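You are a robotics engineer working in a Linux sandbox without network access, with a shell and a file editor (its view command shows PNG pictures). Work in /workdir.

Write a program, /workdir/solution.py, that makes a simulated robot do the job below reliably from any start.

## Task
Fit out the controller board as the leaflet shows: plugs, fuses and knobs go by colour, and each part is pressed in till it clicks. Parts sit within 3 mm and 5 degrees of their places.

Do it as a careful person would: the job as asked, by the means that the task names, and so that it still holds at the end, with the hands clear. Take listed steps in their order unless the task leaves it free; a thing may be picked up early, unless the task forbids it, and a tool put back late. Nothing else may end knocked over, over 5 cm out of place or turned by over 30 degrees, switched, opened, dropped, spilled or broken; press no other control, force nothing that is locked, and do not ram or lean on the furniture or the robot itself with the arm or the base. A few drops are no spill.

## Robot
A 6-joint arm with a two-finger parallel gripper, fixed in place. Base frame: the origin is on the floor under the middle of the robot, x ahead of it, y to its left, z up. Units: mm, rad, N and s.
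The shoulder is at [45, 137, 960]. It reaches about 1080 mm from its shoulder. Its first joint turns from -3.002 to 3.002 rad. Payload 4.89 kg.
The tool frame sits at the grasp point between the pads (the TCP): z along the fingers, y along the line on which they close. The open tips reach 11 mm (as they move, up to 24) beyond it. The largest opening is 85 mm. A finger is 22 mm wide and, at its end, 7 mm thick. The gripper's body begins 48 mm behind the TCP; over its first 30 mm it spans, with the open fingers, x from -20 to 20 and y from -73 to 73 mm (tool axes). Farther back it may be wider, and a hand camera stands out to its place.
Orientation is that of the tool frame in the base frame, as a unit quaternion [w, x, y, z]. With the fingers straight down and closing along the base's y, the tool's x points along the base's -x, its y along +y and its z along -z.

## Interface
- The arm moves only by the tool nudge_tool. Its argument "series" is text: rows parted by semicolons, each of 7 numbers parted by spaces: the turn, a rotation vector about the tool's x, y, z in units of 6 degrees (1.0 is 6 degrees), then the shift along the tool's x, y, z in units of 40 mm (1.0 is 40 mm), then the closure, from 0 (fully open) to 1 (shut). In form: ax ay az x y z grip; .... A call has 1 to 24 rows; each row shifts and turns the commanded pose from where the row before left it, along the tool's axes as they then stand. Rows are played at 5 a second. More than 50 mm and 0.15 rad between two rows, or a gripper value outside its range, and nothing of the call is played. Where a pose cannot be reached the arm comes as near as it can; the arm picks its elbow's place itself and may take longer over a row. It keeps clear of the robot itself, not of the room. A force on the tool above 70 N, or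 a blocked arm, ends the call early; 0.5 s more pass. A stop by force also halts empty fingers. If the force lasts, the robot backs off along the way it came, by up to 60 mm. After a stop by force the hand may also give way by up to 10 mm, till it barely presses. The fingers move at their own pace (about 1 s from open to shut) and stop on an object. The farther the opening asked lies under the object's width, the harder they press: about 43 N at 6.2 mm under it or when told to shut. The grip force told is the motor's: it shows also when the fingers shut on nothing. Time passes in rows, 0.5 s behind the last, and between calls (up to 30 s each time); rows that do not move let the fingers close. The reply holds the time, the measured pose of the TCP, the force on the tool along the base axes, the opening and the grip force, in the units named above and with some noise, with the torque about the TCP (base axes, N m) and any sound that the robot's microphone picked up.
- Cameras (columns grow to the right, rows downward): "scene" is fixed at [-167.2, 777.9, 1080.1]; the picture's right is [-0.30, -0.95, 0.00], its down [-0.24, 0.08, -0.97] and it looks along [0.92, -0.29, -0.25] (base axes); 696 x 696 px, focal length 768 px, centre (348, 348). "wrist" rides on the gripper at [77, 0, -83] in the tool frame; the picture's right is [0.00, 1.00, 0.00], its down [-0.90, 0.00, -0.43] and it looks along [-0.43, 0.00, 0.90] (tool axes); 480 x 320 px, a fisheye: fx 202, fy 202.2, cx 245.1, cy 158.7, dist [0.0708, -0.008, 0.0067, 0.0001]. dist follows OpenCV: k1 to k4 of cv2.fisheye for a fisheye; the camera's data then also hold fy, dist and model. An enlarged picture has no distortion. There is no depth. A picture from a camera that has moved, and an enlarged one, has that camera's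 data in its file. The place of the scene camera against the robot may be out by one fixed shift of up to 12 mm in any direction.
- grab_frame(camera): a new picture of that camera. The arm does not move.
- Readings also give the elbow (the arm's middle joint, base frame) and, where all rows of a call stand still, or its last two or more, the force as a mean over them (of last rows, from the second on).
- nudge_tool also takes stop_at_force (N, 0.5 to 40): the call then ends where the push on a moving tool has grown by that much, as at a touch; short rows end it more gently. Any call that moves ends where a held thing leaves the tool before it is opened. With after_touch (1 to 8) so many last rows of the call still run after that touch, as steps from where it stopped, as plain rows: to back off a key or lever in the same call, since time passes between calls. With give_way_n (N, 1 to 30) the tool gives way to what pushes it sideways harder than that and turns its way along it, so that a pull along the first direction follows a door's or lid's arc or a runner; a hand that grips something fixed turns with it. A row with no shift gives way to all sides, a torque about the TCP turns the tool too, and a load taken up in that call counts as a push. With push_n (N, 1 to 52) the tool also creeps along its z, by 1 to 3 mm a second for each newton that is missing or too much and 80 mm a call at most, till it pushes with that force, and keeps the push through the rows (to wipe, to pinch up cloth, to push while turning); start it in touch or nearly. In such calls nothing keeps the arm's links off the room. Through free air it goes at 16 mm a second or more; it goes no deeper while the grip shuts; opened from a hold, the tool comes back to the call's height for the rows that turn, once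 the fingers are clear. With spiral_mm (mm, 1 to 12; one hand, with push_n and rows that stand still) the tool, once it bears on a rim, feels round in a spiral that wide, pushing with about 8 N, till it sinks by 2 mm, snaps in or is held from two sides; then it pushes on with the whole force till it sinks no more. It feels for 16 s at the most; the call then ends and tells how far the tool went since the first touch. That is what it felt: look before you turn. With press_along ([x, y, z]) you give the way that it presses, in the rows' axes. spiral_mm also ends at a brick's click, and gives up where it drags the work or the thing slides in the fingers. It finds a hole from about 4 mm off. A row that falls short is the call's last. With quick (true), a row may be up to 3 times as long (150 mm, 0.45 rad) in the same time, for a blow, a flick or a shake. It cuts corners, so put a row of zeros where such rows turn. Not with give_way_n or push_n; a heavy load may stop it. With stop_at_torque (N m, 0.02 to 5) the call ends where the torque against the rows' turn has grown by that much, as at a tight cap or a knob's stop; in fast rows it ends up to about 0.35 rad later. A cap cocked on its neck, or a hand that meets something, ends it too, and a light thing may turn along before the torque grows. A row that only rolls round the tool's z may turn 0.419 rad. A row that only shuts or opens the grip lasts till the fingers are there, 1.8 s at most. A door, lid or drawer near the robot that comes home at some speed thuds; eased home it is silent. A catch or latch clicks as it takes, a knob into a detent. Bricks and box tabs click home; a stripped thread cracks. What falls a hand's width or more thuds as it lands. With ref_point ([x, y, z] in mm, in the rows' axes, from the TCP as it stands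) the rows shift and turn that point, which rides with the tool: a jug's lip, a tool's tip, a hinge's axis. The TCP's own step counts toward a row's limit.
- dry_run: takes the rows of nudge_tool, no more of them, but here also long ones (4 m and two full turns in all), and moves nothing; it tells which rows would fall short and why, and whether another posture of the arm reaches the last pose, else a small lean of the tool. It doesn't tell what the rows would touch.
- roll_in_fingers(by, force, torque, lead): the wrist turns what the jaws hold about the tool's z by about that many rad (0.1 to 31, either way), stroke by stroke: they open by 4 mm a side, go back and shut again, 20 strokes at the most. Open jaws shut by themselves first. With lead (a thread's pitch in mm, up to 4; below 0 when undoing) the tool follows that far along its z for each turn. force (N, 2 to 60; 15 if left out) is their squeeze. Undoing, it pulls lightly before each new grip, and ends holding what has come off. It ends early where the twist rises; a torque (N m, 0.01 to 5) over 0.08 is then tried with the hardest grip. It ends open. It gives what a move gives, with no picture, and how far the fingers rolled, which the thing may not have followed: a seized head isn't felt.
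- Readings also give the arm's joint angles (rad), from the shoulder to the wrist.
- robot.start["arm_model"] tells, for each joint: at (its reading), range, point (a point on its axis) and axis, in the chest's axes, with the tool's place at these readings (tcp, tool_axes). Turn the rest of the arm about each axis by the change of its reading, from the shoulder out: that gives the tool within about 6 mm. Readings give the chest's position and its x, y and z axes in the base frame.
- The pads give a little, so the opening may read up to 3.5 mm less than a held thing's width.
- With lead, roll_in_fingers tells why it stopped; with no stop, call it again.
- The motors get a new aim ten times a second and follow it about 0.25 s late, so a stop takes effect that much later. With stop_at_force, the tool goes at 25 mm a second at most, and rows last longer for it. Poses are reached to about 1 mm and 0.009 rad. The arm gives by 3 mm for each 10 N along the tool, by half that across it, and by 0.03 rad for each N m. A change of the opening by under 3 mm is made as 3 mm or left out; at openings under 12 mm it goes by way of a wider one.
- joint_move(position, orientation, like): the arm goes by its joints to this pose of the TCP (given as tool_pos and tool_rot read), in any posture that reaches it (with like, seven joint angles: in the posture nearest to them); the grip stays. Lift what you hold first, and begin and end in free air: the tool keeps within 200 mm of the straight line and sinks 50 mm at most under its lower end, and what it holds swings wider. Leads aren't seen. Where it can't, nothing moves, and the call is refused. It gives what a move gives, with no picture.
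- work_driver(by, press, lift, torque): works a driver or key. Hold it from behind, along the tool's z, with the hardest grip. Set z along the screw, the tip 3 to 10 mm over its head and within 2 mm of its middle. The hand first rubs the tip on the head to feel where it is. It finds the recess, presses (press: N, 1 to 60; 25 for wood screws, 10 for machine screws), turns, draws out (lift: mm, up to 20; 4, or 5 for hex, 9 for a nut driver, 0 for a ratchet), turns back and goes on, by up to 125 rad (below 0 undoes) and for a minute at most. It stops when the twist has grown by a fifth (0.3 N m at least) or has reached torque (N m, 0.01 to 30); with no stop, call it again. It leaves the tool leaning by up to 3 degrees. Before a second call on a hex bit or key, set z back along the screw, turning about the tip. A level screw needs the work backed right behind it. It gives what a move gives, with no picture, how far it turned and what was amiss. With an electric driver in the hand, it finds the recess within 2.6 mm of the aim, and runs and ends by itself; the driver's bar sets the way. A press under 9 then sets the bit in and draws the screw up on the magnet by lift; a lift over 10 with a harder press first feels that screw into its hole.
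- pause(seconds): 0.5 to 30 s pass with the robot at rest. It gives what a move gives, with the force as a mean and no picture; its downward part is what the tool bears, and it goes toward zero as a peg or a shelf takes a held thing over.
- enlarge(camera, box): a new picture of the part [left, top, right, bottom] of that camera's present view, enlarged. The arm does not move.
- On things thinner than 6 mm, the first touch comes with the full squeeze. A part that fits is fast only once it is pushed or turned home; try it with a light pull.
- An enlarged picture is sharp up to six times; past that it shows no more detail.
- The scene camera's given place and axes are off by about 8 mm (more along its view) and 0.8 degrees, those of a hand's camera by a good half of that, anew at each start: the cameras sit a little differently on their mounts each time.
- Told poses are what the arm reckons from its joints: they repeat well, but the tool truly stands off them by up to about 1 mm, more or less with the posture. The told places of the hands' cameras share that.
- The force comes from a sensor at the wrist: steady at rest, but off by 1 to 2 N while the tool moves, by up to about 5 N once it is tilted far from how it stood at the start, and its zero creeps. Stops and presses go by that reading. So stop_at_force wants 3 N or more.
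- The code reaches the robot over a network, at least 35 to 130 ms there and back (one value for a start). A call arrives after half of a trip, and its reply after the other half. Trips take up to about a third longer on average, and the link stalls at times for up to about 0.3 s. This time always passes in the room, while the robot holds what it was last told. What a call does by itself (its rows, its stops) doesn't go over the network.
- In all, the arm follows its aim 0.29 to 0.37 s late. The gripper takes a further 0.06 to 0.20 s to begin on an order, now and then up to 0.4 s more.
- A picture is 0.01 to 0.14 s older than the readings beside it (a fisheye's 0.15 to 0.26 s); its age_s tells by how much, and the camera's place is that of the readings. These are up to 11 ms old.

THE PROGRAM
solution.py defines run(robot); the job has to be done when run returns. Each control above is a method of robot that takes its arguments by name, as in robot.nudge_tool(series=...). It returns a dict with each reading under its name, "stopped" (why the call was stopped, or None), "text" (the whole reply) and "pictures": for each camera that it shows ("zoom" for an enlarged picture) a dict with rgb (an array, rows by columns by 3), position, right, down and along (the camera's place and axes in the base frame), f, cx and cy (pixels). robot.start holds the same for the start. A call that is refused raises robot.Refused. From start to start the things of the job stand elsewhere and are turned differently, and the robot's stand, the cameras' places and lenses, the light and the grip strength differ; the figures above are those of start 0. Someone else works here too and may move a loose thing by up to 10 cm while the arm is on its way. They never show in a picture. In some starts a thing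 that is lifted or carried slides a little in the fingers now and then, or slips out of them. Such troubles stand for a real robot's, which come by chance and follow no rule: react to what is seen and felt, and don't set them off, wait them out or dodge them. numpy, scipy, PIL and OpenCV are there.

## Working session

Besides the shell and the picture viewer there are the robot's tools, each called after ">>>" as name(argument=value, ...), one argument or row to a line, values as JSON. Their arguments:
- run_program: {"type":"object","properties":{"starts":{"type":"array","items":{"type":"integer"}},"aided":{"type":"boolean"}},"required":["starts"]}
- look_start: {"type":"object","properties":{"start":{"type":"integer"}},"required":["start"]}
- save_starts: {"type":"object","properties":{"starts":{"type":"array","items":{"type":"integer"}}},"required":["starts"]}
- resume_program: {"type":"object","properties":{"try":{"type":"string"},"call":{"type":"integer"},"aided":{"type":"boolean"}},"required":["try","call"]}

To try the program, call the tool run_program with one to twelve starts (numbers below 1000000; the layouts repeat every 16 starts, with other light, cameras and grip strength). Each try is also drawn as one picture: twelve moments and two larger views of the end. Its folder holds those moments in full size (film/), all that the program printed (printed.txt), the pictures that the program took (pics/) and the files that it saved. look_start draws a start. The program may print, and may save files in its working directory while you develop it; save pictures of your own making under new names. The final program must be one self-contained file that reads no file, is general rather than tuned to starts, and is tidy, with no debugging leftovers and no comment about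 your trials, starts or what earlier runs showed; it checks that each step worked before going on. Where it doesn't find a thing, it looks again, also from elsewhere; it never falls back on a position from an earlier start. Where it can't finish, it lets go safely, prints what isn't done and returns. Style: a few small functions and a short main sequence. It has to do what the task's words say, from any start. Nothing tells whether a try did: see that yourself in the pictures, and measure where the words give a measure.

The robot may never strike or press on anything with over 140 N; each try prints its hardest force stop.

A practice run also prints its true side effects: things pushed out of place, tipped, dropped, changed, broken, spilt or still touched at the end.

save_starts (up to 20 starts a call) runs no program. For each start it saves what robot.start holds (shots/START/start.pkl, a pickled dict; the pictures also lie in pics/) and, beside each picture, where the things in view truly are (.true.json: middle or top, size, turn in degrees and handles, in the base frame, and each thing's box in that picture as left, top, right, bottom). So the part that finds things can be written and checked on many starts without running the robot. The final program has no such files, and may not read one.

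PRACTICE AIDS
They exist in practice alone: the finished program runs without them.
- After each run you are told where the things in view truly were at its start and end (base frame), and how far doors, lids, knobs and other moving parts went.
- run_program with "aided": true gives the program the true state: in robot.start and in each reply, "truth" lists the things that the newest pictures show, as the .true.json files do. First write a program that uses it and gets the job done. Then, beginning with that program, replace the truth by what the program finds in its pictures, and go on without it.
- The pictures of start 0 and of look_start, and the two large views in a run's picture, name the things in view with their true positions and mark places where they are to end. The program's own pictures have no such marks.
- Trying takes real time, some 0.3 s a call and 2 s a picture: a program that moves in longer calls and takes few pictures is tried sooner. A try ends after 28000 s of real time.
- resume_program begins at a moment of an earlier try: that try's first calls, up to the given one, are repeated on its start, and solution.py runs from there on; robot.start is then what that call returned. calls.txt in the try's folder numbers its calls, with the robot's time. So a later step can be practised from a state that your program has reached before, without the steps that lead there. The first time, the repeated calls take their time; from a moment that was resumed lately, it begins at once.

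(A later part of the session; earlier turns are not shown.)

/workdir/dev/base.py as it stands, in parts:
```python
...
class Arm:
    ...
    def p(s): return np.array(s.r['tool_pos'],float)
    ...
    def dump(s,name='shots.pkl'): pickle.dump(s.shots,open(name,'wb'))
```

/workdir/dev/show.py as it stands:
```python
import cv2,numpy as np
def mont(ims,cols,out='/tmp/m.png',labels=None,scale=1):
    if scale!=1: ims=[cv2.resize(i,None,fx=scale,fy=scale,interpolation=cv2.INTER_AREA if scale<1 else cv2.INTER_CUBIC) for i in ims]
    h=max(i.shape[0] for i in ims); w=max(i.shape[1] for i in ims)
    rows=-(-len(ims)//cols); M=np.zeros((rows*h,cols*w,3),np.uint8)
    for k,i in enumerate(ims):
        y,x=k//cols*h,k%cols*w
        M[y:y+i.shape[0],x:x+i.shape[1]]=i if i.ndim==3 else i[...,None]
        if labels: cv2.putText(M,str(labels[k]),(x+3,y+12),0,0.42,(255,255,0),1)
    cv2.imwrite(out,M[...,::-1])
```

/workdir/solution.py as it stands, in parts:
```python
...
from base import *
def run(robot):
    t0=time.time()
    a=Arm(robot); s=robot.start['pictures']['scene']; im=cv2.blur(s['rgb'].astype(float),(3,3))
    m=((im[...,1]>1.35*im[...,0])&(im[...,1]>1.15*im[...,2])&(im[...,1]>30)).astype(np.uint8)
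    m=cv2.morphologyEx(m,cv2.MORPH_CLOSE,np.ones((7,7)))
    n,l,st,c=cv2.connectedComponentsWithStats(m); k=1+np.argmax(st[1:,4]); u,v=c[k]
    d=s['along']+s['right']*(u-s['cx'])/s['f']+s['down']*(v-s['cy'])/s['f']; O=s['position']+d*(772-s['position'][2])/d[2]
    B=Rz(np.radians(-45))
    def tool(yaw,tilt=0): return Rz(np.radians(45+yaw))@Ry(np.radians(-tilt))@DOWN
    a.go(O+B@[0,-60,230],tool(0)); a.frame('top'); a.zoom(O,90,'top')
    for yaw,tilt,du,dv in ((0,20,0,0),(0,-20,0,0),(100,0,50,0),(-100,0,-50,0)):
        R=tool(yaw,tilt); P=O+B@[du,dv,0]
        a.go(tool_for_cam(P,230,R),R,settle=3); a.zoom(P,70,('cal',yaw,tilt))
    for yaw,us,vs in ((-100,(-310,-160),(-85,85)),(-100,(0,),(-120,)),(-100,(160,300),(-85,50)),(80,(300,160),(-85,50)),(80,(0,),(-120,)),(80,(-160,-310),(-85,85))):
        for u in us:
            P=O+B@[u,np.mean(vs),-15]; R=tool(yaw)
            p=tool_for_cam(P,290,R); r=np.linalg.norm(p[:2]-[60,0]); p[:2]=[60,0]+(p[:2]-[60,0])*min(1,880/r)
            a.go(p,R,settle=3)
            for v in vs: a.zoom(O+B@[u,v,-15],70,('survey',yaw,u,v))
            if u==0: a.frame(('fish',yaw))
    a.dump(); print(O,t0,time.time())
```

>>> run_program(
  starts=[0,1,7,20],
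)

```text
start 0: the program crashed; ended at 15 s after 14 calls; force stops 0; side effects: none; picture: runs/007_start0/film.png
truly, at the start (base frame, mm): green terminal plug middle [547.0, 813.0, 758.0], turned 94.0 degrees; orange terminal plug middle [562.0, 752.0, 763.0], turned -30.0 degrees; blue terminal plug middle [641.0, 721.0, 758.0], turned -62.0 degrees; grey terminal plug middle [625.0, 665.0, 768.0], turned -45.0 degrees; white relay middle [457.0, 608.0, 764.0], turned 94.0 degrees; white relay middle [505.0, 645.0, 764.0], turned 175.0 degrees; white relay middle [692.0, 678.0, 758.0], turned -96.0 degrees; red fuse middle [479.0, 566.0, 753.0], turned -141.0 degrees; blue fuse middle [505.0, 559.0, 759.0], turned 27.0 degrees; yellow fuse middle [360.0, 672.0, 753.0], turned 120.0 degrees; plug-in transformer middle [642.0, 392.0, 765.0], turned 66.0 degrees; purple driver card middle [817.0, 404.0, 763.0], turned 48.0 degrees; purple driver card middle [886.0, 277.0, 763.0], turned 94.0 degrees; red knob middle [846.0, 247.0, 764.0], turned -31.0 degrees; white knob middle [757.0, 355.0, 764.0], turned -45.0 degrees; blue knob middle [794.0, 242.0, 758.0], turned 23.0 degrees
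truly, at the end (base frame, mm): green terminal plug middle [547.0, 813.0, 758.0], turned 94.0 degrees; orange terminal plug middle [562.0, 752.0, 763.0], turned -30.0 degrees; blue terminal plug middle [641.0, 721.0, 758.0], turned -62.0 degrees; grey terminal plug middle [625.0, 665.0, 768.0], turned -45.0 degrees; white relay middle [457.0, 608.0, 764.0], turned 94.0 degrees; white relay middle [505.0, 645.0, 764.0], turned 175.0 degrees; white relay middle [692.0, 678.0, 758.0], turned -96.0 degrees; red fuse middle [479.0, 566.0, 753.0], turned -141.0 degrees; blue fuse middle [505.0, 559.0, 759.0], turned 27.0 degrees; yellow fuse middle [360.0, 672.0, 753.0], turned 120.0 degrees; plug-in transformer middle [642.0, 392.0, 765.0], turned 66.0 degrees; purple driver card middle [817.0, 404.0, 763.0], turned 48.0 degrees; purple driver card middle [886.0, 277.0, 763.0], turned 94.0 degrees; red knob middle [846.0, 247.0, 764.0], turned -31.0 degrees; white knob middle [757.0, 355.0, 764.0], turned -45.0 degrees; blue knob middle [794.0, 242.0, 758.0], turned 23.0 degrees
Traceback (most recent call last):
  File "solution.py", line 22, in run
    for v in vs: a.zoom(O+B@[u,v,-15],70,('survey',yaw,u,v))
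                 ~~~~~~^^^^^^^^^^^^^^^^^^^^^^^^^^^^^^^^^^^^^
  File "/workdir/dev/base.py", line 46, in zoom
    pic=s.robot.enlarge(camera='wrist',box=[int(u-half),int(v-half),int(u+half),int(v+half)])['pictures']['zoom']
        ~~~~~~~~~~~~~~~^^^^^^^^^^^^^^^^^^^^^^^^^^^^^^^^^^^^^^^^^^^^^^^^^^^^^^^^^^^^^^^^^^^^^^
Refused: -26 is not a number from 0 to 480

start 1: the program crashed; ended at 14 s after 14 calls; force stops 0; side effects: none; picture: runs/007_start1/film.png
truly, at the start (base frame, mm): green terminal plug middle [534.0, 797.0, 763.0], turned 47.0 degrees; orange terminal plug middle [528.0, 762.0, 768.0], turned -45.0 degrees; blue terminal plug middle [559.0, 731.0, 768.0], turned -45.0 degrees; grey terminal plug middle [617.0, 748.0, 757.0], turned -51.0 degrees; white relay middle [457.0, 718.0, 767.0], turned -54.0 degrees; white relay middle [353.0, 680.0, 758.0], turned 126.0 degrees; white relay middle [399.0, 731.0, 764.0], turned -68.0 degrees; red fuse middle [435.0, 600.0, 753.0], turned -165.0 degrees; blue fuse middle [485.0, 607.0, 759.0], turned 42.0 degrees; yellow fuse middle [408.0, 657.0, 759.0], turned -153.0 degrees; plug-in transformer middle [940.0, 374.0, 767.0], turned 11.0 degrees; purple driver card middle [747.0, 438.0, 763.0], turned 97.0 degrees; purple driver card middle [757.0, 275.0, 759.0], turned 93.0 degrees; red knob middle [838.0, 310.0, 764.0], turned -69.0 degrees; white knob middle [706.0, 376.0, 764.0], turned -169.0 degrees; blue knob middle [781.0, 352.0, 764.0], turned -55.0 degrees
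truly, at the end (base frame, mm): green terminal plug middle [534.0, 797.0, 763.0], turned 47.0 degrees; orange terminal plug middle [528.0, 762.0, 768.0], turned -45.0 degrees; blue terminal plug middle [559.0, 731.0, 768.0], turned -45.0 degrees; grey terminal plug middle [617.0, 748.0, 757.0], turned -51.0 degrees; white relay middle [457.0, 718.0, 767.0], turned -54.0 degrees; white relay middle [353.0, 680.0, 758.0], turned 126.0 degrees; white relay middle [399.0, 731.0, 764.0], turned -68.0 degrees; red fuse middle [435.0, 600.0, 753.0], turned -165.0 degrees; blue fuse middle [485.0, 607.0, 759.0], turned 42.0 degrees; yellow fuse middle [408.0, 657.0, 759.0], turned -153.0 degrees; plug-in transformer middle [940.0, 374.0, 767.0], turned 11.0 degrees; purple driver card middle [747.0, 438.0, 763.0], turned 97.0 degrees; purple driver card middle [757.0, 275.0, 759.0], turned 93.0 degrees; red knob middle [838.0, 310.0, 764.0], turned -69.0 degrees; white knob middle [706.0, 376.0, 764.0], turned -169.0 degrees; blue knob middle [781.0, 352.0, 764.0], turned -55.0 degrees
Traceback (most recent call last):
  File "solution.py", line 22, in run
    for v in vs: a.zoom(O+B@[u,v,-15],70,('survey',yaw,u,v))
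                 ~~~~~~^^^^^^^^^^^^^^^^^^^^^^^^^^^^^^^^^^^^^
  File "/workdir/dev/base.py", line 46, in zoom
    pic=s.robot.enlarge(camera='wrist',box=[int(u-half),int(v-half),int(u+half),int(v+half)])['pictures']['zoom']
        ~~~~~~~~~~~~~~~^^^^^^^^^^^^^^^^^^^^^^^^^^^^^^^^^^^^^^^^^^^^^^^^^^^^^^^^^^^^^^^^^^^^^^
Refused: -30 is not a number from 0 to 480

start 7: the program crashed; ended at 15 s after 13 calls; force stops 0; side effects: none; picture: runs/007_start7/film.png
truly, at the start (base frame, mm): green terminal plug middle [537.0, 672.0, 763.0], turned -33.0 degrees; orange terminal plug middle [598.0, 621.0, 768.0], turned -45.0 degrees; blue terminal plug middle [678.0, 618.0, 757.0], turned -102.0 degrees; grey terminal plug middle [660.0, 559.0, 768.0], turned -45.0 degrees; white relay middle [608.0, 372.0, 762.0], turned 114.0 degrees; white relay middle [570.0, 527.0, 767.0], turned -152.0 degrees; white relay middle [730.0, 573.0, 758.0], turned -25.0 degrees; red fuse middle [528.0, 467.0, 759.0], turned 177.0 degrees; blue fuse middle [560.0, 411.0, 753.0], turned 125.0 degrees; yellow fuse middle [423.0, 590.0, 753.0], turned 52.0 degrees; plug-in transformer middle [920.0, 323.0, 772.0], turned 39.0 degrees; purple driver card middle [963.0, 205.0, 763.0], turned 33.0 degrees; purple driver card middle [1014.0, 229.0, 760.0], turned -28.0 degrees; red knob middle [898.0, 154.0, 764.0], turned -81.0 degrees; white knob middle [751.0, 221.0, 758.0], turned 34.0 degrees; blue knob middle [869.0, 241.0, 764.0], turned -140.0 degrees
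truly, at the end (base frame, mm): green terminal plug middle [537.0, 672.0, 763.0], turned -33.0 degrees; orange terminal plug middle [598.0, 621.0, 768.0], turned -45.0 degrees; blue terminal plug middle [678.0, 618.0, 757.0], turned -102.0 degrees; grey terminal plug middle [660.0, 559.0, 768.0], turned -45.0 degrees; white relay middle [608.0, 372.0, 762.0], turned 114.0 degrees; white relay middle [570.0, 527.0, 767.0], turned -152.0 degrees; white relay middle [730.0, 573.0, 758.0], turned -25.0 degrees; red fuse middle [528.0, 467.0, 759.0], turned 177.0 degrees; blue fuse middle [560.0, 411.0, 753.0], turned 125.0 degrees; yellow fuse middle [423.0, 590.0, 753.0], turned 52.0 degrees; plug-in transformer middle [920.0, 323.0, 772.0], turned 39.0 degrees; purple driver card middle [963.0, 205.0, 763.0], turned 33.0 degrees; purple driver card middle [1014.0, 229.0, 760.0], turned -28.0 degrees; red knob middle [898.0, 154.0, 764.0], turned -81.0 degrees; white knob middle [751.0, 221.0, 758.0], turned 34.0 degrees; blue knob middle [869.0, 241.0, 764.0], turned -140.0 degrees
Traceback (most recent call last):
  File "solution.py", line 22, in run
    for v in vs: a.zoom(O+B@[u,v,-15],70,('survey',yaw,u,v))
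                 ~~~~~~^^^^^^^^^^^^^^^^^^^^^^^^^^^^^^^^^^^^^
  File "/workdir/dev/base.py", line 46, in zoom
    pic=s.robot.enlarge(camera='wrist',box=[int(u-half),int(v-half),int(u+half),int(v+half)])['pictures']['zoom']
        ~~~~~~~~~~~~~~~^^^^^^^^^^^^^^^^^^^^^^^^^^^^^^^^^^^^^^^^^^^^^^^^^^^^^^^^^^^^^^^^^^^^^^
Refused: 323 is not a number from 0 to 320

start 20: the program crashed; ended at 15 s after 14 calls; force stops 0; side effects: none; picture: runs/007_start20/film.png
truly, at the start (base frame, mm): green terminal plug middle [489.0, 742.0, 757.0], turned 1.0 degrees; orange terminal plug middle [450.0, 678.0, 763.0], turned -126.0 degrees; blue terminal plug middle [453.0, 625.0, 768.0], turned -45.0 degrees; grey terminal plug middle [528.0, 676.0, 757.0], turned -150.0 degrees; white relay middle [333.0, 628.0, 767.0], turned -21.0 degrees; white relay middle [281.0, 584.0, 764.0], turned 130.0 degrees; white relay middle [398.0, 649.0, 764.0], turned -160.0 degrees; red fuse middle [365.0, 561.0, 759.0], turned 147.0 degrees; blue fuse middle [384.0, 518.0, 767.0], turned -45.0 degrees; yellow fuse middle [306.0, 596.0, 767.0], turned -45.0 degrees; plug-in transformer middle [651.0, 342.0, 770.0], turned -19.0 degrees; purple driver card middle [802.0, 277.0, 763.0], turned 136.0 degrees; purple driver card middle [447.0, 369.0, 757.0], turned 174.0 degrees; red knob middle [650.0, 202.0, 764.0], turned 39.0 degrees; white knob middle [609.0, 275.0, 764.0], turned 38.0 degrees; blue knob middle [660.0, 273.0, 764.0], turned 100.0 degrees
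truly, at the end (base frame, mm): green terminal plug middle [489.0, 742.0, 757.0], turned 1.0 degrees; orange terminal plug middle [450.0, 678.0, 763.0], turned -126.0 degrees; blue terminal plug middle [453.0, 625.0, 768.0], turned -45.0 degrees; grey terminal plug middle [528.0, 676.0, 757.0], turned -150.0 degrees; white relay middle [333.0, 628.0, 767.0], turned -21.0 degrees; white relay middle [281.0, 584.0, 764.0], turned 130.0 degrees; white relay middle [398.0, 649.0, 764.0], turned -160.0 degrees; red fuse middle [365.0, 561.0, 759.0], turned 147.0 degrees; blue fuse middle [384.0, 518.0, 767.0], turned -45.0 degrees; yellow fuse middle [306.0, 596.0, 767.0], turned -45.0 degrees; plug-in transformer middle [651.0, 342.0, 770.0], turned -19.0 degrees; purple driver card middle [802.0, 277.0, 763.0], turned 136.0 degrees; purple driver card middle [447.0, 369.0, 757.0], turned 174.0 degrees; red knob middle [650.0, 202.0, 764.0], turned 39.0 degrees; white knob middle [609.0, 275.0, 764.0], turned 38.0 degrees; blue knob middle [660.0, 273.0, 764.0], turned 100.0 degrees
Traceback (most recent call last):
  File "solution.py", line 22, in run
    for v in vs: a.zoom(O+B@[u,v,-15],70,('survey',yaw,u,v))
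                 ~~~~~~^^^^^^^^^^^^^^^^^^^^^^^^^^^^^^^^^^^^^
  File "/workdir/dev/base.py", line 46, in zoom
    pic=s.robot.enlarge(camera='wrist',box=[int(u-half),int(v-half),int(u+half),int(v+half)])['pictures']['zoom']
        ~~~~~~~~~~~~~~~^^^^^^^^^^^^^^^^^^^^^^^^^^^^^^^^^^^^^^^^^^^^^^^^^^^^^^^^^^^^^^^^^^^^^^
Refused: -27 is not a number from 0 to 480
```

```bash
cd /workdir; ls runs; tail -n3 runs/00[7-9]*/printed.txt runs/01*/printed.txt
```

```text
002_start1
003_start0
004_start0
005_start0
006_start0
007_start0
007_start1
007_start20
007_start7
==> runs/007_start0/printed.txt <==
Refused: -26 is not a number from 0 to 480

==> runs/007_start1/printed.txt <==
Refused: -30 is not a number from 0 to 480

==> runs/007_start20/printed.txt <==
Refused: -27 is not a number from 0 to 480

==> runs/007_start7/printed.txt <==
Refused: 323 is not a number from 0 to 320tail: cannot open 'runs/01*/printed.txt' for reading: No such file or directory
```

```bash
cd /workdir; python3 - <<'EOF'
s=open('dev/base.py').read()
s=s.replace("[0]\n        pic=s.robot.enlarge","[0]\n        u=np.clip(u,half,480-half); v=np.clip(v,half,320-half)\n        pic=s.robot.enlarge")
open('dev/base.py','w').write(s)
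s=open('solution.py').read()
s=s.replace("    a.dump()","    a.dump()").replace("def run(robot):","def run(robot):\n    print(time.time())")
s=s.replace("print(O,t0,time.time())","print(O,time.time())")
open('solution.py','w').write(s)
EOF
grep -n "enlarge" -B2 dev/base.py
```

```text
45-        u,v=fish_project(c,np.array(P,float))[0]
46-        u=np.clip(u,half,480-half); v=np.clip(v,half,320-half)
47:        pic=s.robot.enlarge(camera='wrist',box=[int(u-half),int(v-half),int(u+half),int(v+half)])['pictures']['zoom']
```

>>> run_program(
  starts=[1,7,20,37],
)

```text
start 1: the program ran to its end; ended at 32 s after 41 calls; force stops 0; side effects: none; picture: runs/008_start1/film.png
truly, at the start (base frame, mm): green terminal plug middle [534.0, 797.0, 763.0], turned 47.0 degrees; orange terminal plug middle [528.0, 762.0, 768.0], turned -45.0 degrees; blue terminal plug middle [559.0, 731.0, 768.0], turned -45.0 degrees; grey terminal plug middle [617.0, 748.0, 757.0], turned -51.0 degrees; white relay middle [457.0, 718.0, 767.0], turned -54.0 degrees; white relay middle [353.0, 680.0, 758.0], turned 126.0 degrees; white relay middle [399.0, 731.0, 764.0], turned -68.0 degrees; red fuse middle [435.0, 600.0, 753.0], turned -165.0 degrees; blue fuse middle [485.0, 607.0, 759.0], turned 42.0 degrees; yellow fuse middle [408.0, 657.0, 759.0], turned -153.0 degrees; plug-in transformer middle [940.0, 374.0, 767.0], turned 11.0 degrees; purple driver card middle [747.0, 438.0, 763.0], turned 97.0 degrees; purple driver card middle [757.0, 275.0, 759.0], turned 93.0 degrees; red knob middle [838.0, 310.0, 764.0], turned -69.0 degrees; white knob middle [706.0, 376.0, 764.0], turned -169.0 degrees; blue knob middle [781.0, 352.0, 764.0], turned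 -55.0 degrees
truly, at the end (base frame, mm): green terminal plug middle [534.0, 797.0, 763.0], turned 47.0 degrees; orange terminal plug middle [528.0, 762.0, 768.0], turned -45.0 degrees; blue terminal plug middle [559.0, 731.0, 768.0], turned -45.0 degrees; grey terminal plug middle [617.0, 748.0, 757.0], turned -51.0 degrees; white relay middle [457.0, 718.0, 767.0], turned -54.0 degrees; white relay middle [353.0, 680.0, 758.0], turned 126.0 degrees; white relay middle [399.0, 731.0, 764.0], turned -68.0 degrees; red fuse middle [435.0, 600.0, 753.0], turned -165.0 degrees; blue fuse middle [485.0, 607.0, 759.0], turned 42.0 degrees; yellow fuse middle [408.0, 657.0, 759.0], turned -153.0 degrees; plug-in transformer middle [940.0, 374.0, 767.0], turned 11.0 degrees; purple driver card middle [747.0, 438.0, 763.0], turned 97.0 degrees; purple driver card middle [757.0, 275.0, 759.0], turned 93.0 degrees; red knob middle [838.0, 310.0, 764.0], turned -69.0 degrees; white knob middle [706.0, 376.0, 764.0], turned -169.0 degrees; blue knob middle [781.0, 352.0, 764.0], turned -55.0 degrees
1798326866.9802628
[620.01743055 579.72815309 772.        ] 1798326931.8734565

start 7: the program ran to its end; ended at 31 s after 41 calls; force stops 0; side effects: none; picture: runs/008_start7/film.png
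truly, at the start (base frame, mm): green terminal plug middle [537.0, 672.0, 763.0], turned -33.0 degrees; orange terminal plug middle [598.0, 621.0, 768.0], turned -45.0 degrees; blue terminal plug middle [678.0, 618.0, 757.0], turned -102.0 degrees; grey terminal plug middle [660.0, 559.0, 768.0], turned -45.0 degrees; white relay middle [608.0, 372.0, 762.0], turned 114.0 degrees; white relay middle [570.0, 527.0, 767.0], turned -152.0 degrees; white relay middle [730.0, 573.0, 758.0], turned -25.0 degrees; red fuse middle [528.0, 467.0, 759.0], turned 177.0 degrees; blue fuse middle [560.0, 411.0, 753.0], turned 125.0 degrees; yellow fuse middle [423.0, 590.0, 753.0], turned 52.0 degrees; plug-in transformer middle [920.0, 323.0, 772.0], turned 39.0 degrees; purple driver card middle [963.0, 205.0, 763.0], turned 33.0 degrees; purple driver card middle [1014.0, 229.0, 760.0], turned -28.0 degrees; red knob middle [898.0, 154.0, 764.0], turned -81.0 degrees; white knob middle [751.0, 221.0, 758.0], turned 34.0 degrees; blue knob middle [869.0, 241.0, 764.0], turned -140.0 degrees
truly, at the end (base frame, mm): green terminal plug middle [537.0, 672.0, 763.0], turned -33.0 degrees; orange terminal plug middle [598.0, 621.0, 768.0], turned -45.0 degrees; blue terminal plug middle [678.0, 618.0, 757.0], turned -102.0 degrees; grey terminal plug middle [660.0, 559.0, 768.0], turned -45.0 degrees; white relay middle [608.0, 372.0, 762.0], turned 114.0 degrees; white relay middle [570.0, 527.0, 767.0], turned -152.0 degrees; white relay middle [730.0, 573.0, 758.0], turned -25.0 degrees; red fuse middle [528.0, 467.0, 759.0], turned 177.0 degrees; blue fuse middle [560.0, 411.0, 753.0], turned 125.0 degrees; yellow fuse middle [423.0, 590.0, 753.0], turned 52.0 degrees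; plug-in transformer middle [920.0, 323.0, 772.0], turned 39.0 degrees; purple driver card middle [963.0, 205.0, 763.0], turned 33.0 degrees; purple driver card middle [1014.0, 229.0, 760.0], turned -28.0 degrees; red knob middle [898.0, 154.0, 764.0], turned -81.0 degrees; white knob middle [751.0, 221.0, 758.0], turned 34.0 degrees; blue knob middle [869.0, 241.0, 764.0], turned -140.0 degrees
1798326866.5738227
[717.79661282 413.34422989 772.        ] 1798326935.4381533

start 20: the program ran to its end; ended at 33 s after 41 calls; force stops 0; side effects: none; picture: runs/008_start20/film.png
truly, at the start (base frame, mm): green terminal plug middle [489.0, 742.0, 757.0], turned 1.0 degrees; orange terminal plug middle [450.0, 678.0, 763.0], turned -126.0 degrees; blue terminal plug middle [453.0, 625.0, 768.0], turned -45.0 degrees; grey terminal plug middle [528.0, 676.0, 757.0], turned -150.0 degrees; white relay middle [333.0, 628.0, 767.0], turned -21.0 degrees; white relay middle [281.0, 584.0, 764.0], turned 130.0 degrees; white relay middle [398.0, 649.0, 764.0], turned -160.0 degrees; red fuse middle [365.0, 561.0, 759.0], turned 147.0 degrees; blue fuse middle [384.0, 518.0, 767.0], turned -45.0 degrees; yellow fuse middle [306.0, 596.0, 767.0], turned -45.0 degrees; plug-in transformer middle [651.0, 342.0, 770.0], turned -19.0 degrees; purple driver card middle [802.0, 277.0, 763.0], turned 136.0 degrees; purple driver card middle [447.0, 369.0, 757.0], turned 174.0 degrees; red knob middle [650.0, 202.0, 764.0], turned 39.0 degrees; white knob middle [609.0, 275.0, 764.0], turned 38.0 degrees; blue knob middle [660.0, 273.0, 764.0], turned 100.0 degrees
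truly, at the end (base frame, mm): green terminal plug middle [489.0, 742.0, 757.0], turned 1.0 degrees; orange terminal plug middle [450.0, 678.0, 763.0], turned -126.0 degrees; blue terminal plug middle [453.0, 625.0, 768.0], turned -45.0 degrees; grey terminal plug middle [528.0, 676.0, 757.0], turned -150.0 degrees; white relay middle [333.0, 628.0, 767.0], turned -21.0 degrees; white relay middle [281.0, 584.0, 764.0], turned 130.0 degrees; white relay middle [398.0, 649.0, 764.0], turned -160.0 degrees; red fuse middle [365.0, 561.0, 759.0], turned 147.0 degrees; blue fuse middle [384.0, 518.0, 767.0], turned -45.0 degrees; yellow fuse middle [306.0, 596.0, 767.0], turned -45.0 degrees; plug-in transformer middle [651.0, 342.0, 770.0], turned -19.0 degrees; purple driver card middle [802.0, 277.0, 763.0], turned 136.0 degrees; purple driver card middle [447.0, 369.0, 757.0], turned 174.0 degrees; red knob middle [650.0, 202.0, 764.0], turned 39.0 degrees; white knob middle [609.0, 275.0, 764.0], turned 38.0 degrees; blue knob middle [660.0, 273.0, 764.0], turned 100.0 degrees
1798326866.2679126
[513.65041408 449.21626093 772.        ] 1798326935.989731

start 37: the program ran to its end; ended at 34 s after 41 calls; force stops 0; side effects: none; picture: runs/008_start37/film.png
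truly, at the start (base frame, mm): green terminal plug middle [489.0, 793.0, 757.0], turned 162.0 degrees; orange terminal plug middle [607.0, 768.0, 757.0], turned -67.0 degrees; blue terminal plug middle [558.0, 661.0, 768.0], turned -45.0 degrees; grey terminal plug middle [608.0, 677.0, 761.0], turned 147.0 degrees; white relay middle [488.0, 649.0, 767.0], turned 18.0 degrees; white relay middle [569.0, 401.0, 761.0], turned 87.0 degrees; white relay middle [478.0, 691.0, 766.0], turned 152.0 degrees; red fuse middle [441.0, 616.0, 759.0], turned 102.0 degrees; blue fuse middle [467.0, 568.0, 759.0], turned 56.0 degrees; yellow fuse middle [350.0, 640.0, 757.0], turned -153.0 degrees; plug-in transformer middle [801.0, 182.0, 767.0], turned -44.0 degrees; purple driver card middle [884.0, 245.0, 761.0], turned 4.0 degrees; purple driver card middle [816.0, 431.0, 765.0], turned -128.0 degrees; red knob middle [838.0, 270.0, 764.0], turned 163.0 degrees; white knob middle [776.0, 292.0, 764.0], turned 66.0 degrees; blue knob middle [750.0, 221.0, 760.0], turned -30.0 degrees
truly, at the end (base frame, mm): green terminal plug middle [489.0, 793.0, 757.0], turned 162.0 degrees; orange terminal plug middle [607.0, 768.0, 757.0], turned -67.0 degrees; blue terminal plug middle [558.0, 661.0, 768.0], turned -45.0 degrees; grey terminal plug middle [608.0, 677.0, 761.0], turned 147.0 degrees; white relay middle [488.0, 649.0, 767.0], turned 18.0 degrees; white relay middle [569.0, 401.0, 761.0], turned 87.0 degrees; white relay middle [478.0, 691.0, 766.0], turned 152.0 degrees; red fuse middle [441.0, 616.0, 759.0], turned 102.0 degrees; blue fuse middle [467.0, 568.0, 759.0], turned 56.0 degrees; yellow fuse middle [350.0, 640.0, 757.0], turned -153.0 degrees; plug-in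 transformer middle [801.0, 182.0, 767.0], turned -44.0 degrees; purple driver card middle [884.0, 245.0, 761.0], turned 4.0 degrees; purple driver card middle [816.0, 431.0, 765.0], turned -128.0 degrees; red knob middle [838.0, 270.0, 764.0], turned 163.0 degrees; white knob middle [776.0, 292.0, 764.0], turned 66.0 degrees; blue knob middle [750.0, 221.0, 760.0], turned -30.0 degrees
1798326866.4888284
[658.10603752 455.73127834 772.        ] 1798326935.7588196
```

```bash
cd /workdir; tail -n3 runs/008*/printed.txt
```

```text
==> runs/008_start1/printed.txt <==
1798326866.9802628
[620.01743055 579.72815309 772.        ] 1798326931.8734565

==> runs/008_start20/printed.txt <==
1798326866.2679126
[513.65041408 449.21626093 772.        ] 1798326935.989731

==> runs/008_start37/printed.txt <==
1798326866.4888284
[658.10603752 455.73127834 772.        ] 1798326935.7588196

==> runs/008_start7/printed.txt <==
1798326866.5738227
[717.79661282 413.34422989 772.        ] 1798326935.4381533
```

```bash
cd /workdir/dev; python3 - <<'EOF'
from cam import *
from show import *
ims=[];lab=[]
for s in (1,7,20,37):
    S=pickle.load(open(f'../runs/008_start{s}/shots.pkl','rb'))
    for i in (1,2,6,7,13,14,22): ims.append(S[i]['rgb']); lab.append(S[i]['tag'])
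print([p['tag'] for p in S])
mont(ims,7,labels=lab,scale=.55)
EOF
```

```text
['top', 'top', ('cal', 0, 20), ('cal', 0, -20), ('cal', 100, 0), ('cal', -100, 0), ('survey', -100, -310, -85), ('survey', -100, -310, 85), ('survey', -100, -160, -85), ('survey', -100, -160, 85), ('survey', -100, 0, -120), ('fish', -100), ('survey', -100, 160, -85), ('survey', -100, 160, 50), ('survey', -100, 300, -85), ('survey', -100, 300, 50), ('survey', 80, 300, -85), ('survey', 80, 300, 50), ('survey', 80, 160, -85), ('survey', 80, 160, 50), ('survey', 80, 0, -120), ('fish', 80), ('survey', 80, -160, -85), ('survey', 80, -160, 85), ('survey', 80, -310, -85), ('survey', 80, -310, 85)]
```

View /tmp/m.png

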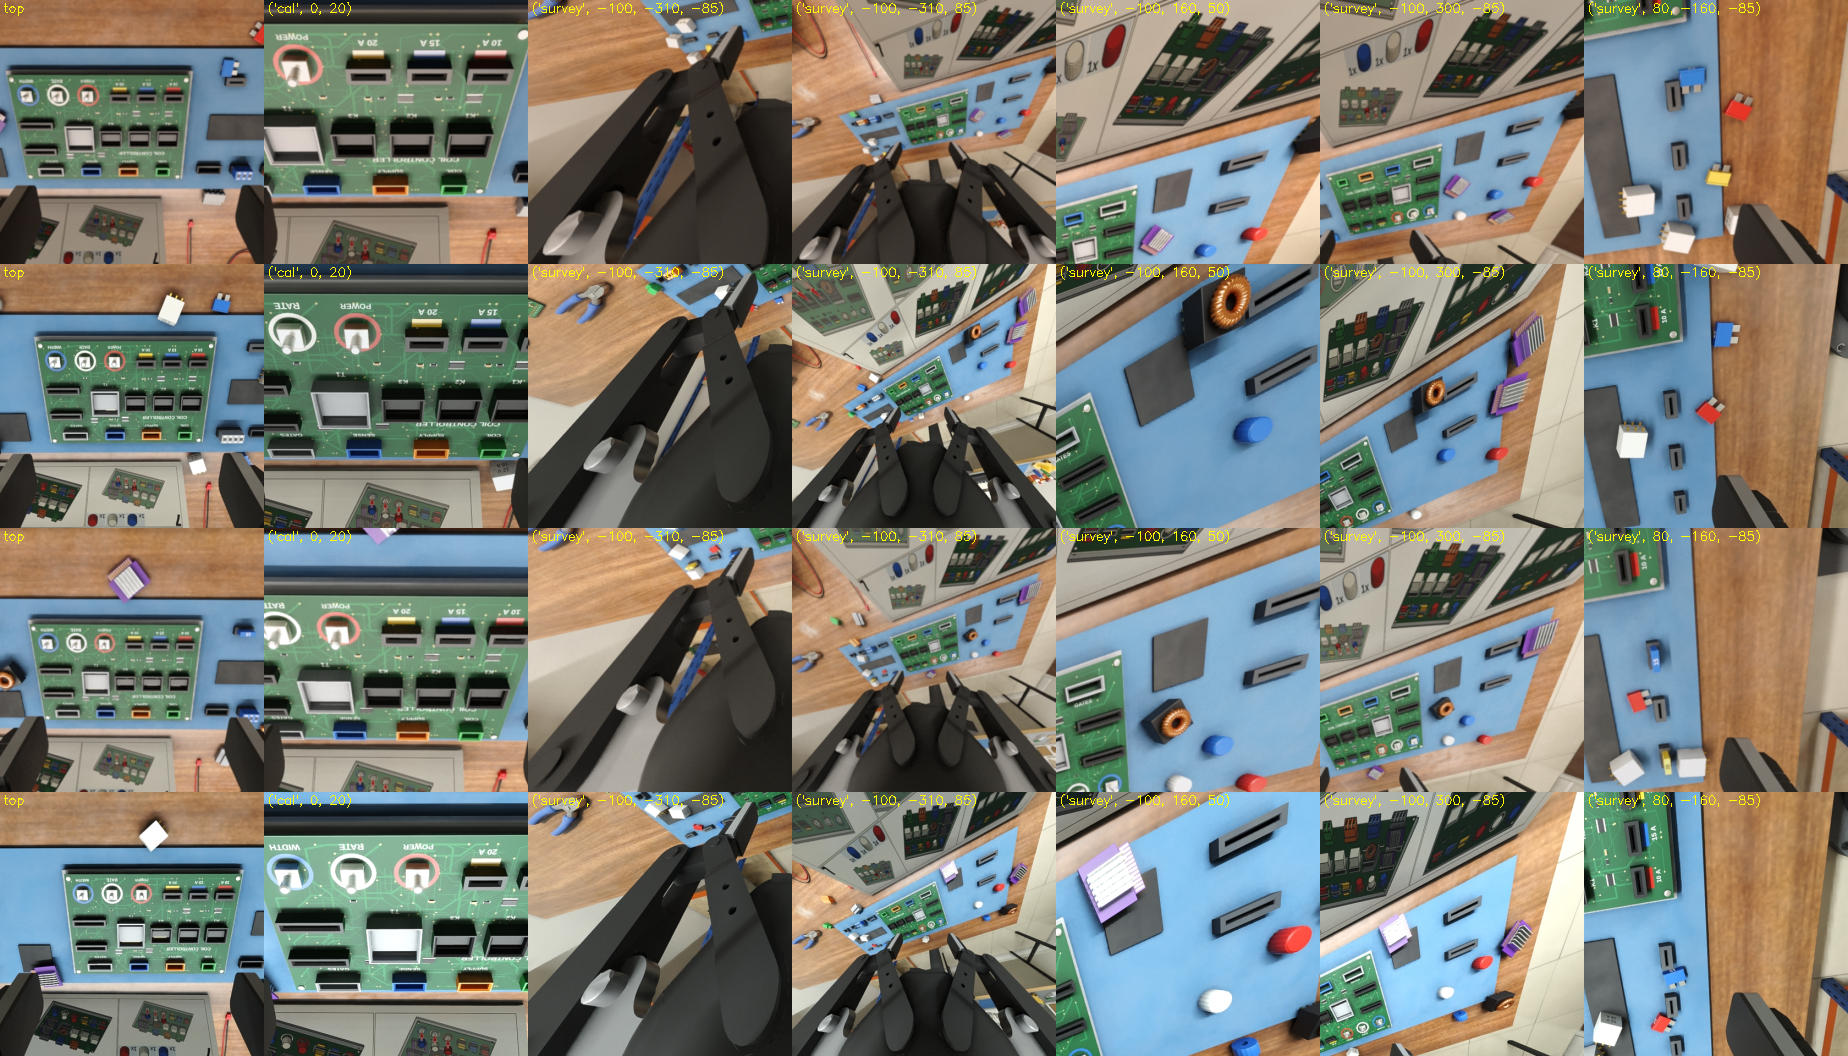

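```bash
mkdir -p /workdir/dev/src; cd /workdir/dev; cat > src/10_geom.py <<'EOF'
import itertools

import cv2
import numpy as np
from scipy.spatial.transform import Rotation

inv, norm = np.linalg.inv, np.linalg.norm
X, Y, Z = np.eye(3)


# ---------------------------------------------------------------- poses (4 x 4 matrices, mm)

def pose(rot=np.eye(3), at=(0, 0, 0)):
    rot, at = np.asarray(rot, float), np.asarray(at, float)
    out = np.zeros(np.broadcast_shapes(rot.shape[:-2], at.shape[:-1]) + (4, 4))
    out[..., :3, :3], out[..., :3, 3], out[..., 3, 3] = rot, at, 1
    return out


def shift(*at):
    return pose(at=at)


def turn(axis, degrees):
    return pose(Rotation.from_rotvec(np.multiply.outer(np.radians(degrees), axis)).as_matrix())


def step(vector):
    """The pose given by a shift and a rotation vector."""
    return pose(Rotation.from_rotvec(vector[..., 3:]).as_matrix(), vector[..., :3])


def unstep(T):
    return np.concatenate([T[..., :3, 3], Rotation.from_matrix(T[..., :3, :3]).as_rotvec()], -1)


def moved(T, points):
    return points @ np.swapaxes(T[..., :3, :3], -1, -2) + (T[..., None, :3, 3] if T.ndim > 2 else T[:3, 3])


def spaced(low, high, gap):
    """Middles of equal pieces, about gap long."""
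    count = max(1, round((high - low) / gap))
    return low + (np.arange(count) + 0.5) * (high - low) / count


# ---------------------------------------------------------------- shapes

class Solid:
    """An upright prism: a box (size x, y) or a cylinder (size is its diameter), from z = low to high."""

    def __init__(self, size, low, high, colour="black", at=(0, 0)):
        self.round, self.colour, self.low, self.high = np.isscalar(size), colour, low, high
        half = np.ones(2) * size / 2
        angles = np.arange(20) * np.pi / 10
        ring = np.c_[np.cos(angles), np.sin(angles)] if self.round else [(1, 1), (-1, 1), (-1, -1), (1, -1)]
        self.ring = np.c_[ring * half + at, np.zeros(len(ring))]
        self.sides = np.roll(self.ring, -1, 0) - self.ring
        self.normals = np.cross(self.sides, Z) / norm(self.sides, axis=1)[:, None]
        self.planes = np.r_[np.c_[self.normals, -(self.normals * self.ring).sum(1)], [[0, 0, 1, -high], [0, 0, -1, low]]]
        self.middle, self.half = np.r_[at, (low + high) / 2], np.r_[half, (high - low) / 2]

    def edges(self, gap):
        """Rows: a point, its edge's direction, the normals of both faces, whether it shows only in outline."""
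        for i, (corner, side, normal) in enumerate(zip(self.ring, self.sides, self.normals)):
            length = norm(side)
            for z, face in ((self.low, -Z), (self.high, Z))[self.low == self.high:]:
                for s in spaced(0, length, gap):
                    yield np.r_[corner + side * s / length + z * Z, side / length, normal, face, 0]
            if self.high - self.low > gap:
                for z in spaced(self.low, self.high, gap):
                    yield np.r_[corner + z * Z, Z, normal, self.normals[i - 1], self.round]

    def skin(self, gap):
        """Rows: a point of the surface and its normal times the area that it stands for."""
        rim = self.ring.copy()
        if self.round:
            rim = self.ring[::2]
        heights = spaced(self.low, self.high, gap)
        for corner, side in zip(rim, np.roll(rim, -1, 0) - rim):
            shares = spaced(0, norm(side), gap) / norm(side)
            area = np.cross(side, Z) * (self.high - self.low) / len(shares) / len(heights)
            yield from (np.r_[corner + side * s + z * Z, area] for s in shares for z in heights)
        xs, ys = (spaced(-h, h, gap) for h in self.half[:2])
        area = 4 * self.half[0] * self.half[1] / len(xs) / len(ys)
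        for x, y, side in itertools.product(xs, ys, (-1, 1)):
            if not self.round or np.hypot(x, y) < self.half[0]:
                yield np.r_[self.middle + (x, y, side * self.half[2]), side * area * Z]


class Shape:
    """A rigid thing made of solids."""

    def __init__(self, solids, gap=1.5):
        self.solids, self.gap = solids, gap
        self.planes = np.concatenate([s.planes for s in solids])
        self.firsts = np.cumsum([0] + [len(s.planes) for s in solids[:-1]])
        self.middles, self.halves = np.array([s.middle for s in solids]), np.array([s.half for s in solids])
        low, high = (self.middles - self.halves).min(0), (self.middles + self.halves).max(0)
        self.middle, self.size = (low + high) / 2, high - low
        self.edges = np.array([row for s in solids for row in s.edges(gap)])
        self.edges = self.edges[self.depth(self.edges[:, :3]) < 0.05]

    def depth(self, points):
        """How far points lie inside."""
        return -np.maximum.reduceat(points @ self.planes[:, :3].T + self.planes[:, 3], self.firsts, 1).min(1)

    def hides(self, points, eye):
        """Whether the shape stands between points and an eye."""
        height = points @ self.planes[:, :3].T + self.planes[:, 3] + 0.1
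        slope = (eye - points) @ self.planes[:, :3].T + 1e-9
        enter = np.maximum.reduceat(np.where(slope < 0, -height / slope, 0), self.firsts, 1)
        leave = np.minimum.reduceat(np.where(slope > 0, -height / slope, 1), self.firsts, 1)
        return (np.maximum(enter, 0) < leave).any(1)

    def outline(self, eye):
        """Points and directions of the edges that show from an eye."""
        e = self.edges
        first, second = (((eye - e[:, :3]) * e[:, i:i + 3]).sum(1) > 0 for i in (6, 9))
        e = e[np.where(e[:, 12] > 0, first != second, first | second)]
        e = e[~self.hides(e[:, :3], eye)]
        return e[:, :3], e[:, 3:6]
EOF
cat > fitdev.py <<'EOF'
exec(open('/workdir/dev/src/10_geom.py').read())
import pickle
from show import mont
class View:
    def __init__(s,pic,mount=np.eye(4),frame=np.eye(4)):
        s.told=pose(np.c_[pic['right'],pic['down'],pic['along']],pic['position']); s.T=inv(frame)@s.told@mount
        s.f=pic['f']; s.c=np.array([pic['cx'],pic['cy']])-.5; s.rgb=pic['rgb']; s.tag=pic.get('tag')
        s.soft=cv2.GaussianBlur(np.sqrt(s.rgb.astype(np.float32)/255),(0,0),1.0)
    def px(s,P):
        c=moved(inv(s.T),P); return s.c+s.f*c[...,:2]/c[...,2:]
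def match(v,P,D,reach):
    uv=v.px(P); t=v.px(P+.1*D)-uv; L=norm(t,axis=1); t/=L[:,None]+1e-9; n=t[:,::-1]*[1,-1]
    k=np.arange(-reach-1,reach+2); q=uv[:,None]+n[:,None]*k[None,:,None]
    prof=sum(cv2.remap(v.soft,(q+t[:,None]*o).astype(np.float32),None,cv2.INTER_LINEAR,borderMode=cv2.BORDER_REPLICATE) for o in(-2,0,2))/3
    g=norm(prof[:,2:]-prof[:,:-2],axis=2); k=k[1:-1]
    pk=(g[:,1:-1]>=g[:,2:])&(g[:,1:-1]>g[:,:-2])
    w=np.minimum(g[:,1:-1],.12)*pk*np.exp(-.5*(k[1:-1]/(.6*reach))**2); j=w.argmax(1)+1; i=np.arange(len(P))
    a,b,c=g[i,j-1],g[i,j],g[i,j+1]; off=k[j]+.5*(a-c)/np.minimum(a-2*b+c,-1e-6)
    ok=pk[i,j-1]&(b>.02)&(uv.min(1)>reach)&(uv.max(1)<480-reach)
    return uv+n*np.clip(off,-reach,reach)[:,None],n,ok*np.minimum(b/.08,1),off
def draw(v,shape,T,crop=None,size=None):
    P,D=shape.outline(moved(inv(T),v.T[:3,3])); im=v.rgb.copy(); uv=v.px(moved(T,P))
    c=v.px(moved(T,shape.middle)); k=1
    if crop:
        k=size/(2*crop); A=np.array([[k,0,size/2-k*c[0]],[0,k,size/2-k*c[1]]]); im=cv2.warpAffine(im,A,(size,size),flags=cv2.INTER_CUBIC); uv=uv*k+A[:,2]
    for p in uv: cv2.circle(im,tuple(np.round(p*16).astype(int)),10,(255,0,255),-1,cv2.LINE_AA,4)
    return im
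def fit(shape,T,views,reaches=(20,14,10,7,5,4,3,3)):
    for reach in reaches:
        A=[];b=[];W=[]
        C=T@shift(*shape.middle)
        for v in views:
            P,D=shape.outline(moved(inv(T),v.T[:3,3])); Pw=moved(T,P)
            q,n,w,off=match(v,Pw,D@T[:3,:3].T,reach); uv=v.px(Pw)
            J=np.stack([((v.px(moved(C@step(e*h)@inv(C),Pw))-uv)*n).sum(1)/h for e,h in zip(np.eye(6),[.1]*3+[.005]*3)],1)
            A.append(J);b.append(off);W.append(w)
        A,b,W=map(np.concatenate,(A,b,W)); x=np.zeros(6)
        for _ in range(4):
            w=W/(1+((b-A@x)/(reach/4))**2); x=np.linalg.solve(A.T@(A*w[:,None])+np.diag([1,1,1,100,100,100]),A.T@(w*b))
        T=C@step(x)@inv(C)@T
    return T,float((W*(abs(b-A@x)<1.5)).mean())
EOF
cat > dims.py <<'EOF'
from fitdev import *
import json
from scipy.optimize import least_squares
S=pickle.load(open('../runs/006_start0/shots.pkl','rb')); M=step(np.load('he0.npy')[:6])
th=json.load(open('/workdir/shots/0/pics/000_scene.true.json'))['things']
def plug(w,t,z1,z2,tw,tt): return [Solid((w,t),z1,z2),Solid((tw,tt),0,z1)]
def relay(w,t,z1,z2,px,py,pw,pt): return [Solid((w,t),z1,z2)]+[Solid((pw,pt),0,z1,at=(i*px,j*py)) for i in(-1,0,1) for j in(-1,1)]
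def fuse(w,t,z1,z2,z3,cw,ct,bx,bw): return [Solid((w,t),z1,z2),Solid((cw,ct),z2,z3)]+[Solid((bw,.8),0,z1,at=(i*bx,0)) for i in(-1,1)]
def card(w,z1,z2,tw,hw,ht,h1,h2): return [Solid((w,1.6),z1,z2),Solid((tw,1.6),0,z1),Solid((hw,ht),h1,h2)]
def trafo(w,z1,z2,d,z3): return [Solid((w,w),z1,z2),Solid(d,z2+3,z3)]
def knob(d,z1,d2,z2): return [Solid(d,0,z1),Solid(d2,z2,z2)]
K={0:(plug,[16,14,8,22,13.4,7]),1:(plug,[23.6,14,8,22,21,7]),2:(plug,[23.6,14,8,22,21,7]),4:(relay,[22,17.3,4,29,7,5.5,2,.8]),5:(relay,[22,17.3,4,29,7,5.5,2,.8]),6:(relay,[22,17.3,4,29,7,5.5,2,.8]),7:(fuse,[18.4,5.4,7,17.5,19,19,6,4.5,5]),8:(fuse,[18.4,5.4,7,17.5,19,19,6,4.5,5]),9:(fuse,[18.4,5.4,7,17.5,19,19,6,4.5,5]),10:(trafo,[30,4,21,27,25]),11:(card,[42,8,38,34,24,14,10,36]),12:(card,[42,8,38,34,24,14,10,36]),13:(knob,[20,15,17,16]),14:(knob,[20,15,17,16]),15:(knob,[20,15,17,16])}
ims=[];out={}
for i,(fn,d) in K.items():
    t=th[i]; V=[View(p,M) for p in S[36+4*i:40+4*i]]; sh=Shape(fn(*d)); best=[]
    for tilt in {t['tilt'],-t['tilt']}:
        T=shift(*t['centre'])@turn(Z,t['yaw'])@turn(X,tilt)@shift(*-sh.middle)
        best.append(fit(sh,T,V))
    T,q=max(best,key=lambda b:b[1]); d=np.array(d,float)
    for reach in (8,6,4,3,3):
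        sh=Shape(fn(*d)); obs=[]
        for v in V:
            P,D=sh.outline(moved(inv(T),v.T[:3,3])); g,n,w,off=match(v,moved(T,P),D@T[:3,:3].T,reach)
            sol=fn(*d); k=np.argmin([abs((np.abs(P-s.middle)-s.half).max(1))+(abs(norm(P[:,:2],axis=1)-s.half[0]) if s.round else abs(np.sort(np.abs(P-s.middle)-s.half,1)[:,1])) for s in sol],0)
            obs.append((v,k,(P-sh.middles[k])/(sh.halves[k]+1e-9),g,n,w))
        def res(x):
            sol=fn(*x[6:]); m=np.array([s.middle for s in sol]); h=np.array([s.half for s in sol])
            return np.concatenate([((v.px(moved(T@step(x[:6]),m[k]+r*h[k]))-g)*n).sum(1)*np.sqrt(w) for v,k,r,g,n,w in obs]+[(x[6:]-d)*1,x[:6]*.1])
        x=least_squares(res,np.r_[np.zeros(6),d],loss='cauchy',f_scale=reach/4).x; T=T@step(x[:6]); d=x[6:]
    sh=Shape(fn(*d)); T,q2=fit(sh,T,V,(3,3)); out[i]=T
    print(i,t['name'],d.round(2),round(q,2),round(q2,2),(moved(T,sh.middle)-t['centre']).round(1),np.degrees(np.arccos(T[2,2])).round(1))
    if i in(1,4,9,10,11,14): ims+=[draw(v,sh,T,170 if i in(10,11) else 120,300) for v in V]
pickle.dump(out,open('poses0.pkl','wb'))
mont(ims,4)
EOF
python3 dims.py
```

```text
Traceback (most recent call last):
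  File "/workdir/dev/dims.py", line 21, in <module>
    sh=Shape(fn(*d)); obs=[]
  File "<string>", line 101, in __init__
  File "<string>", line 67, in edges
TypeError: slice indices must be integers or None or have an __index__ method
```

```bash
cd /workdir/dev; sed -i 's/\[self.low == self.high:\]/[int(self.low == self.high):]/' src/10_geom.py; python3 dims.py
```

```text
0 green terminal plug [16.13 13.16  8.33 21.65 13.04  6.68] 0.6 0.7 [ 0.2 -0.8 -0.2] 96.4
1 orange terminal plug [23.54 13.87  7.99 21.76 20.63  6.79] 0.77 0.81 [ 0.  -0.7 -0.1] 90.0
2 blue terminal plug [23.55 13.44  8.27 21.67 20.59  6.6 ] 0.58 0.83 [ 0.3 -0.5  0. ] 64.3
4 white relay [21.87 16.19  4.01 28.84  7.01  5.5   1.75  0.65] 0.62 0.73 [ 0.1 -0.9  0.3] 90.2
5 white relay [21.85 16.24  4.11 29.    7.04  5.51  1.67  0.68] 0.66 0.78 [ 0.1 -0.8  0.2] 90.2
6 white relay [21.91 16.38  4.33 28.88  7.04  5.59  1.61  0.47] 0.6 0.79 [ 0.  -0.7 -0.1] 90.3
7 red fuse [18.72  5.01  6.78 17.68 19.27 19.36  4.96  4.71  5.13] 0.73 0.82 [-0.6 -0.3 -0.2] 90.0
8 blue fuse [18.67  5.32  6.6  17.5  19.18 19.26  5.82  4.7   5.17] 0.71 0.87 [-0.5 -0.4 -0.3] 90.5
9 yellow fuse [18.86  5.2   6.6  17.39 18.95 19.01  6.8   4.73  5.  ] 0.65 0.8 [ 0.1 -0.5 -0.6] 91.0
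10 plug-in transformer [29.61  3.73 20.88 26.12 25.39] 0.51 0.65 [ 0.3 -0.1  0.3] 3.7
11 purple driver card [42.05  7.56 37.7  33.93 24.01 13.6  10.06 35.77] 0.7 0.76 [ 0.3  0.2 -0.4] 89.7
12 purple driver card [41.95  8.14 37.93 33.92 23.97 13.49  9.87 35.98] 0.66 0.68 [ 0.   0.1 -0.5] 90.0
13 red knob [19.63 15.35 16.99 16.44] 0.65 0.74 [ 0.5 -0.4 -0.2] 0.4
14 white knob [19.69 14.41 17.65 16.04] 0.61 0.72 [-0.3 -0.4  0.5] 0.6
15 blue knob [19.5  15.58 16.89 16.62] 0.66 0.7 [ 0.1 -0.4 -0.4] 0.5
```

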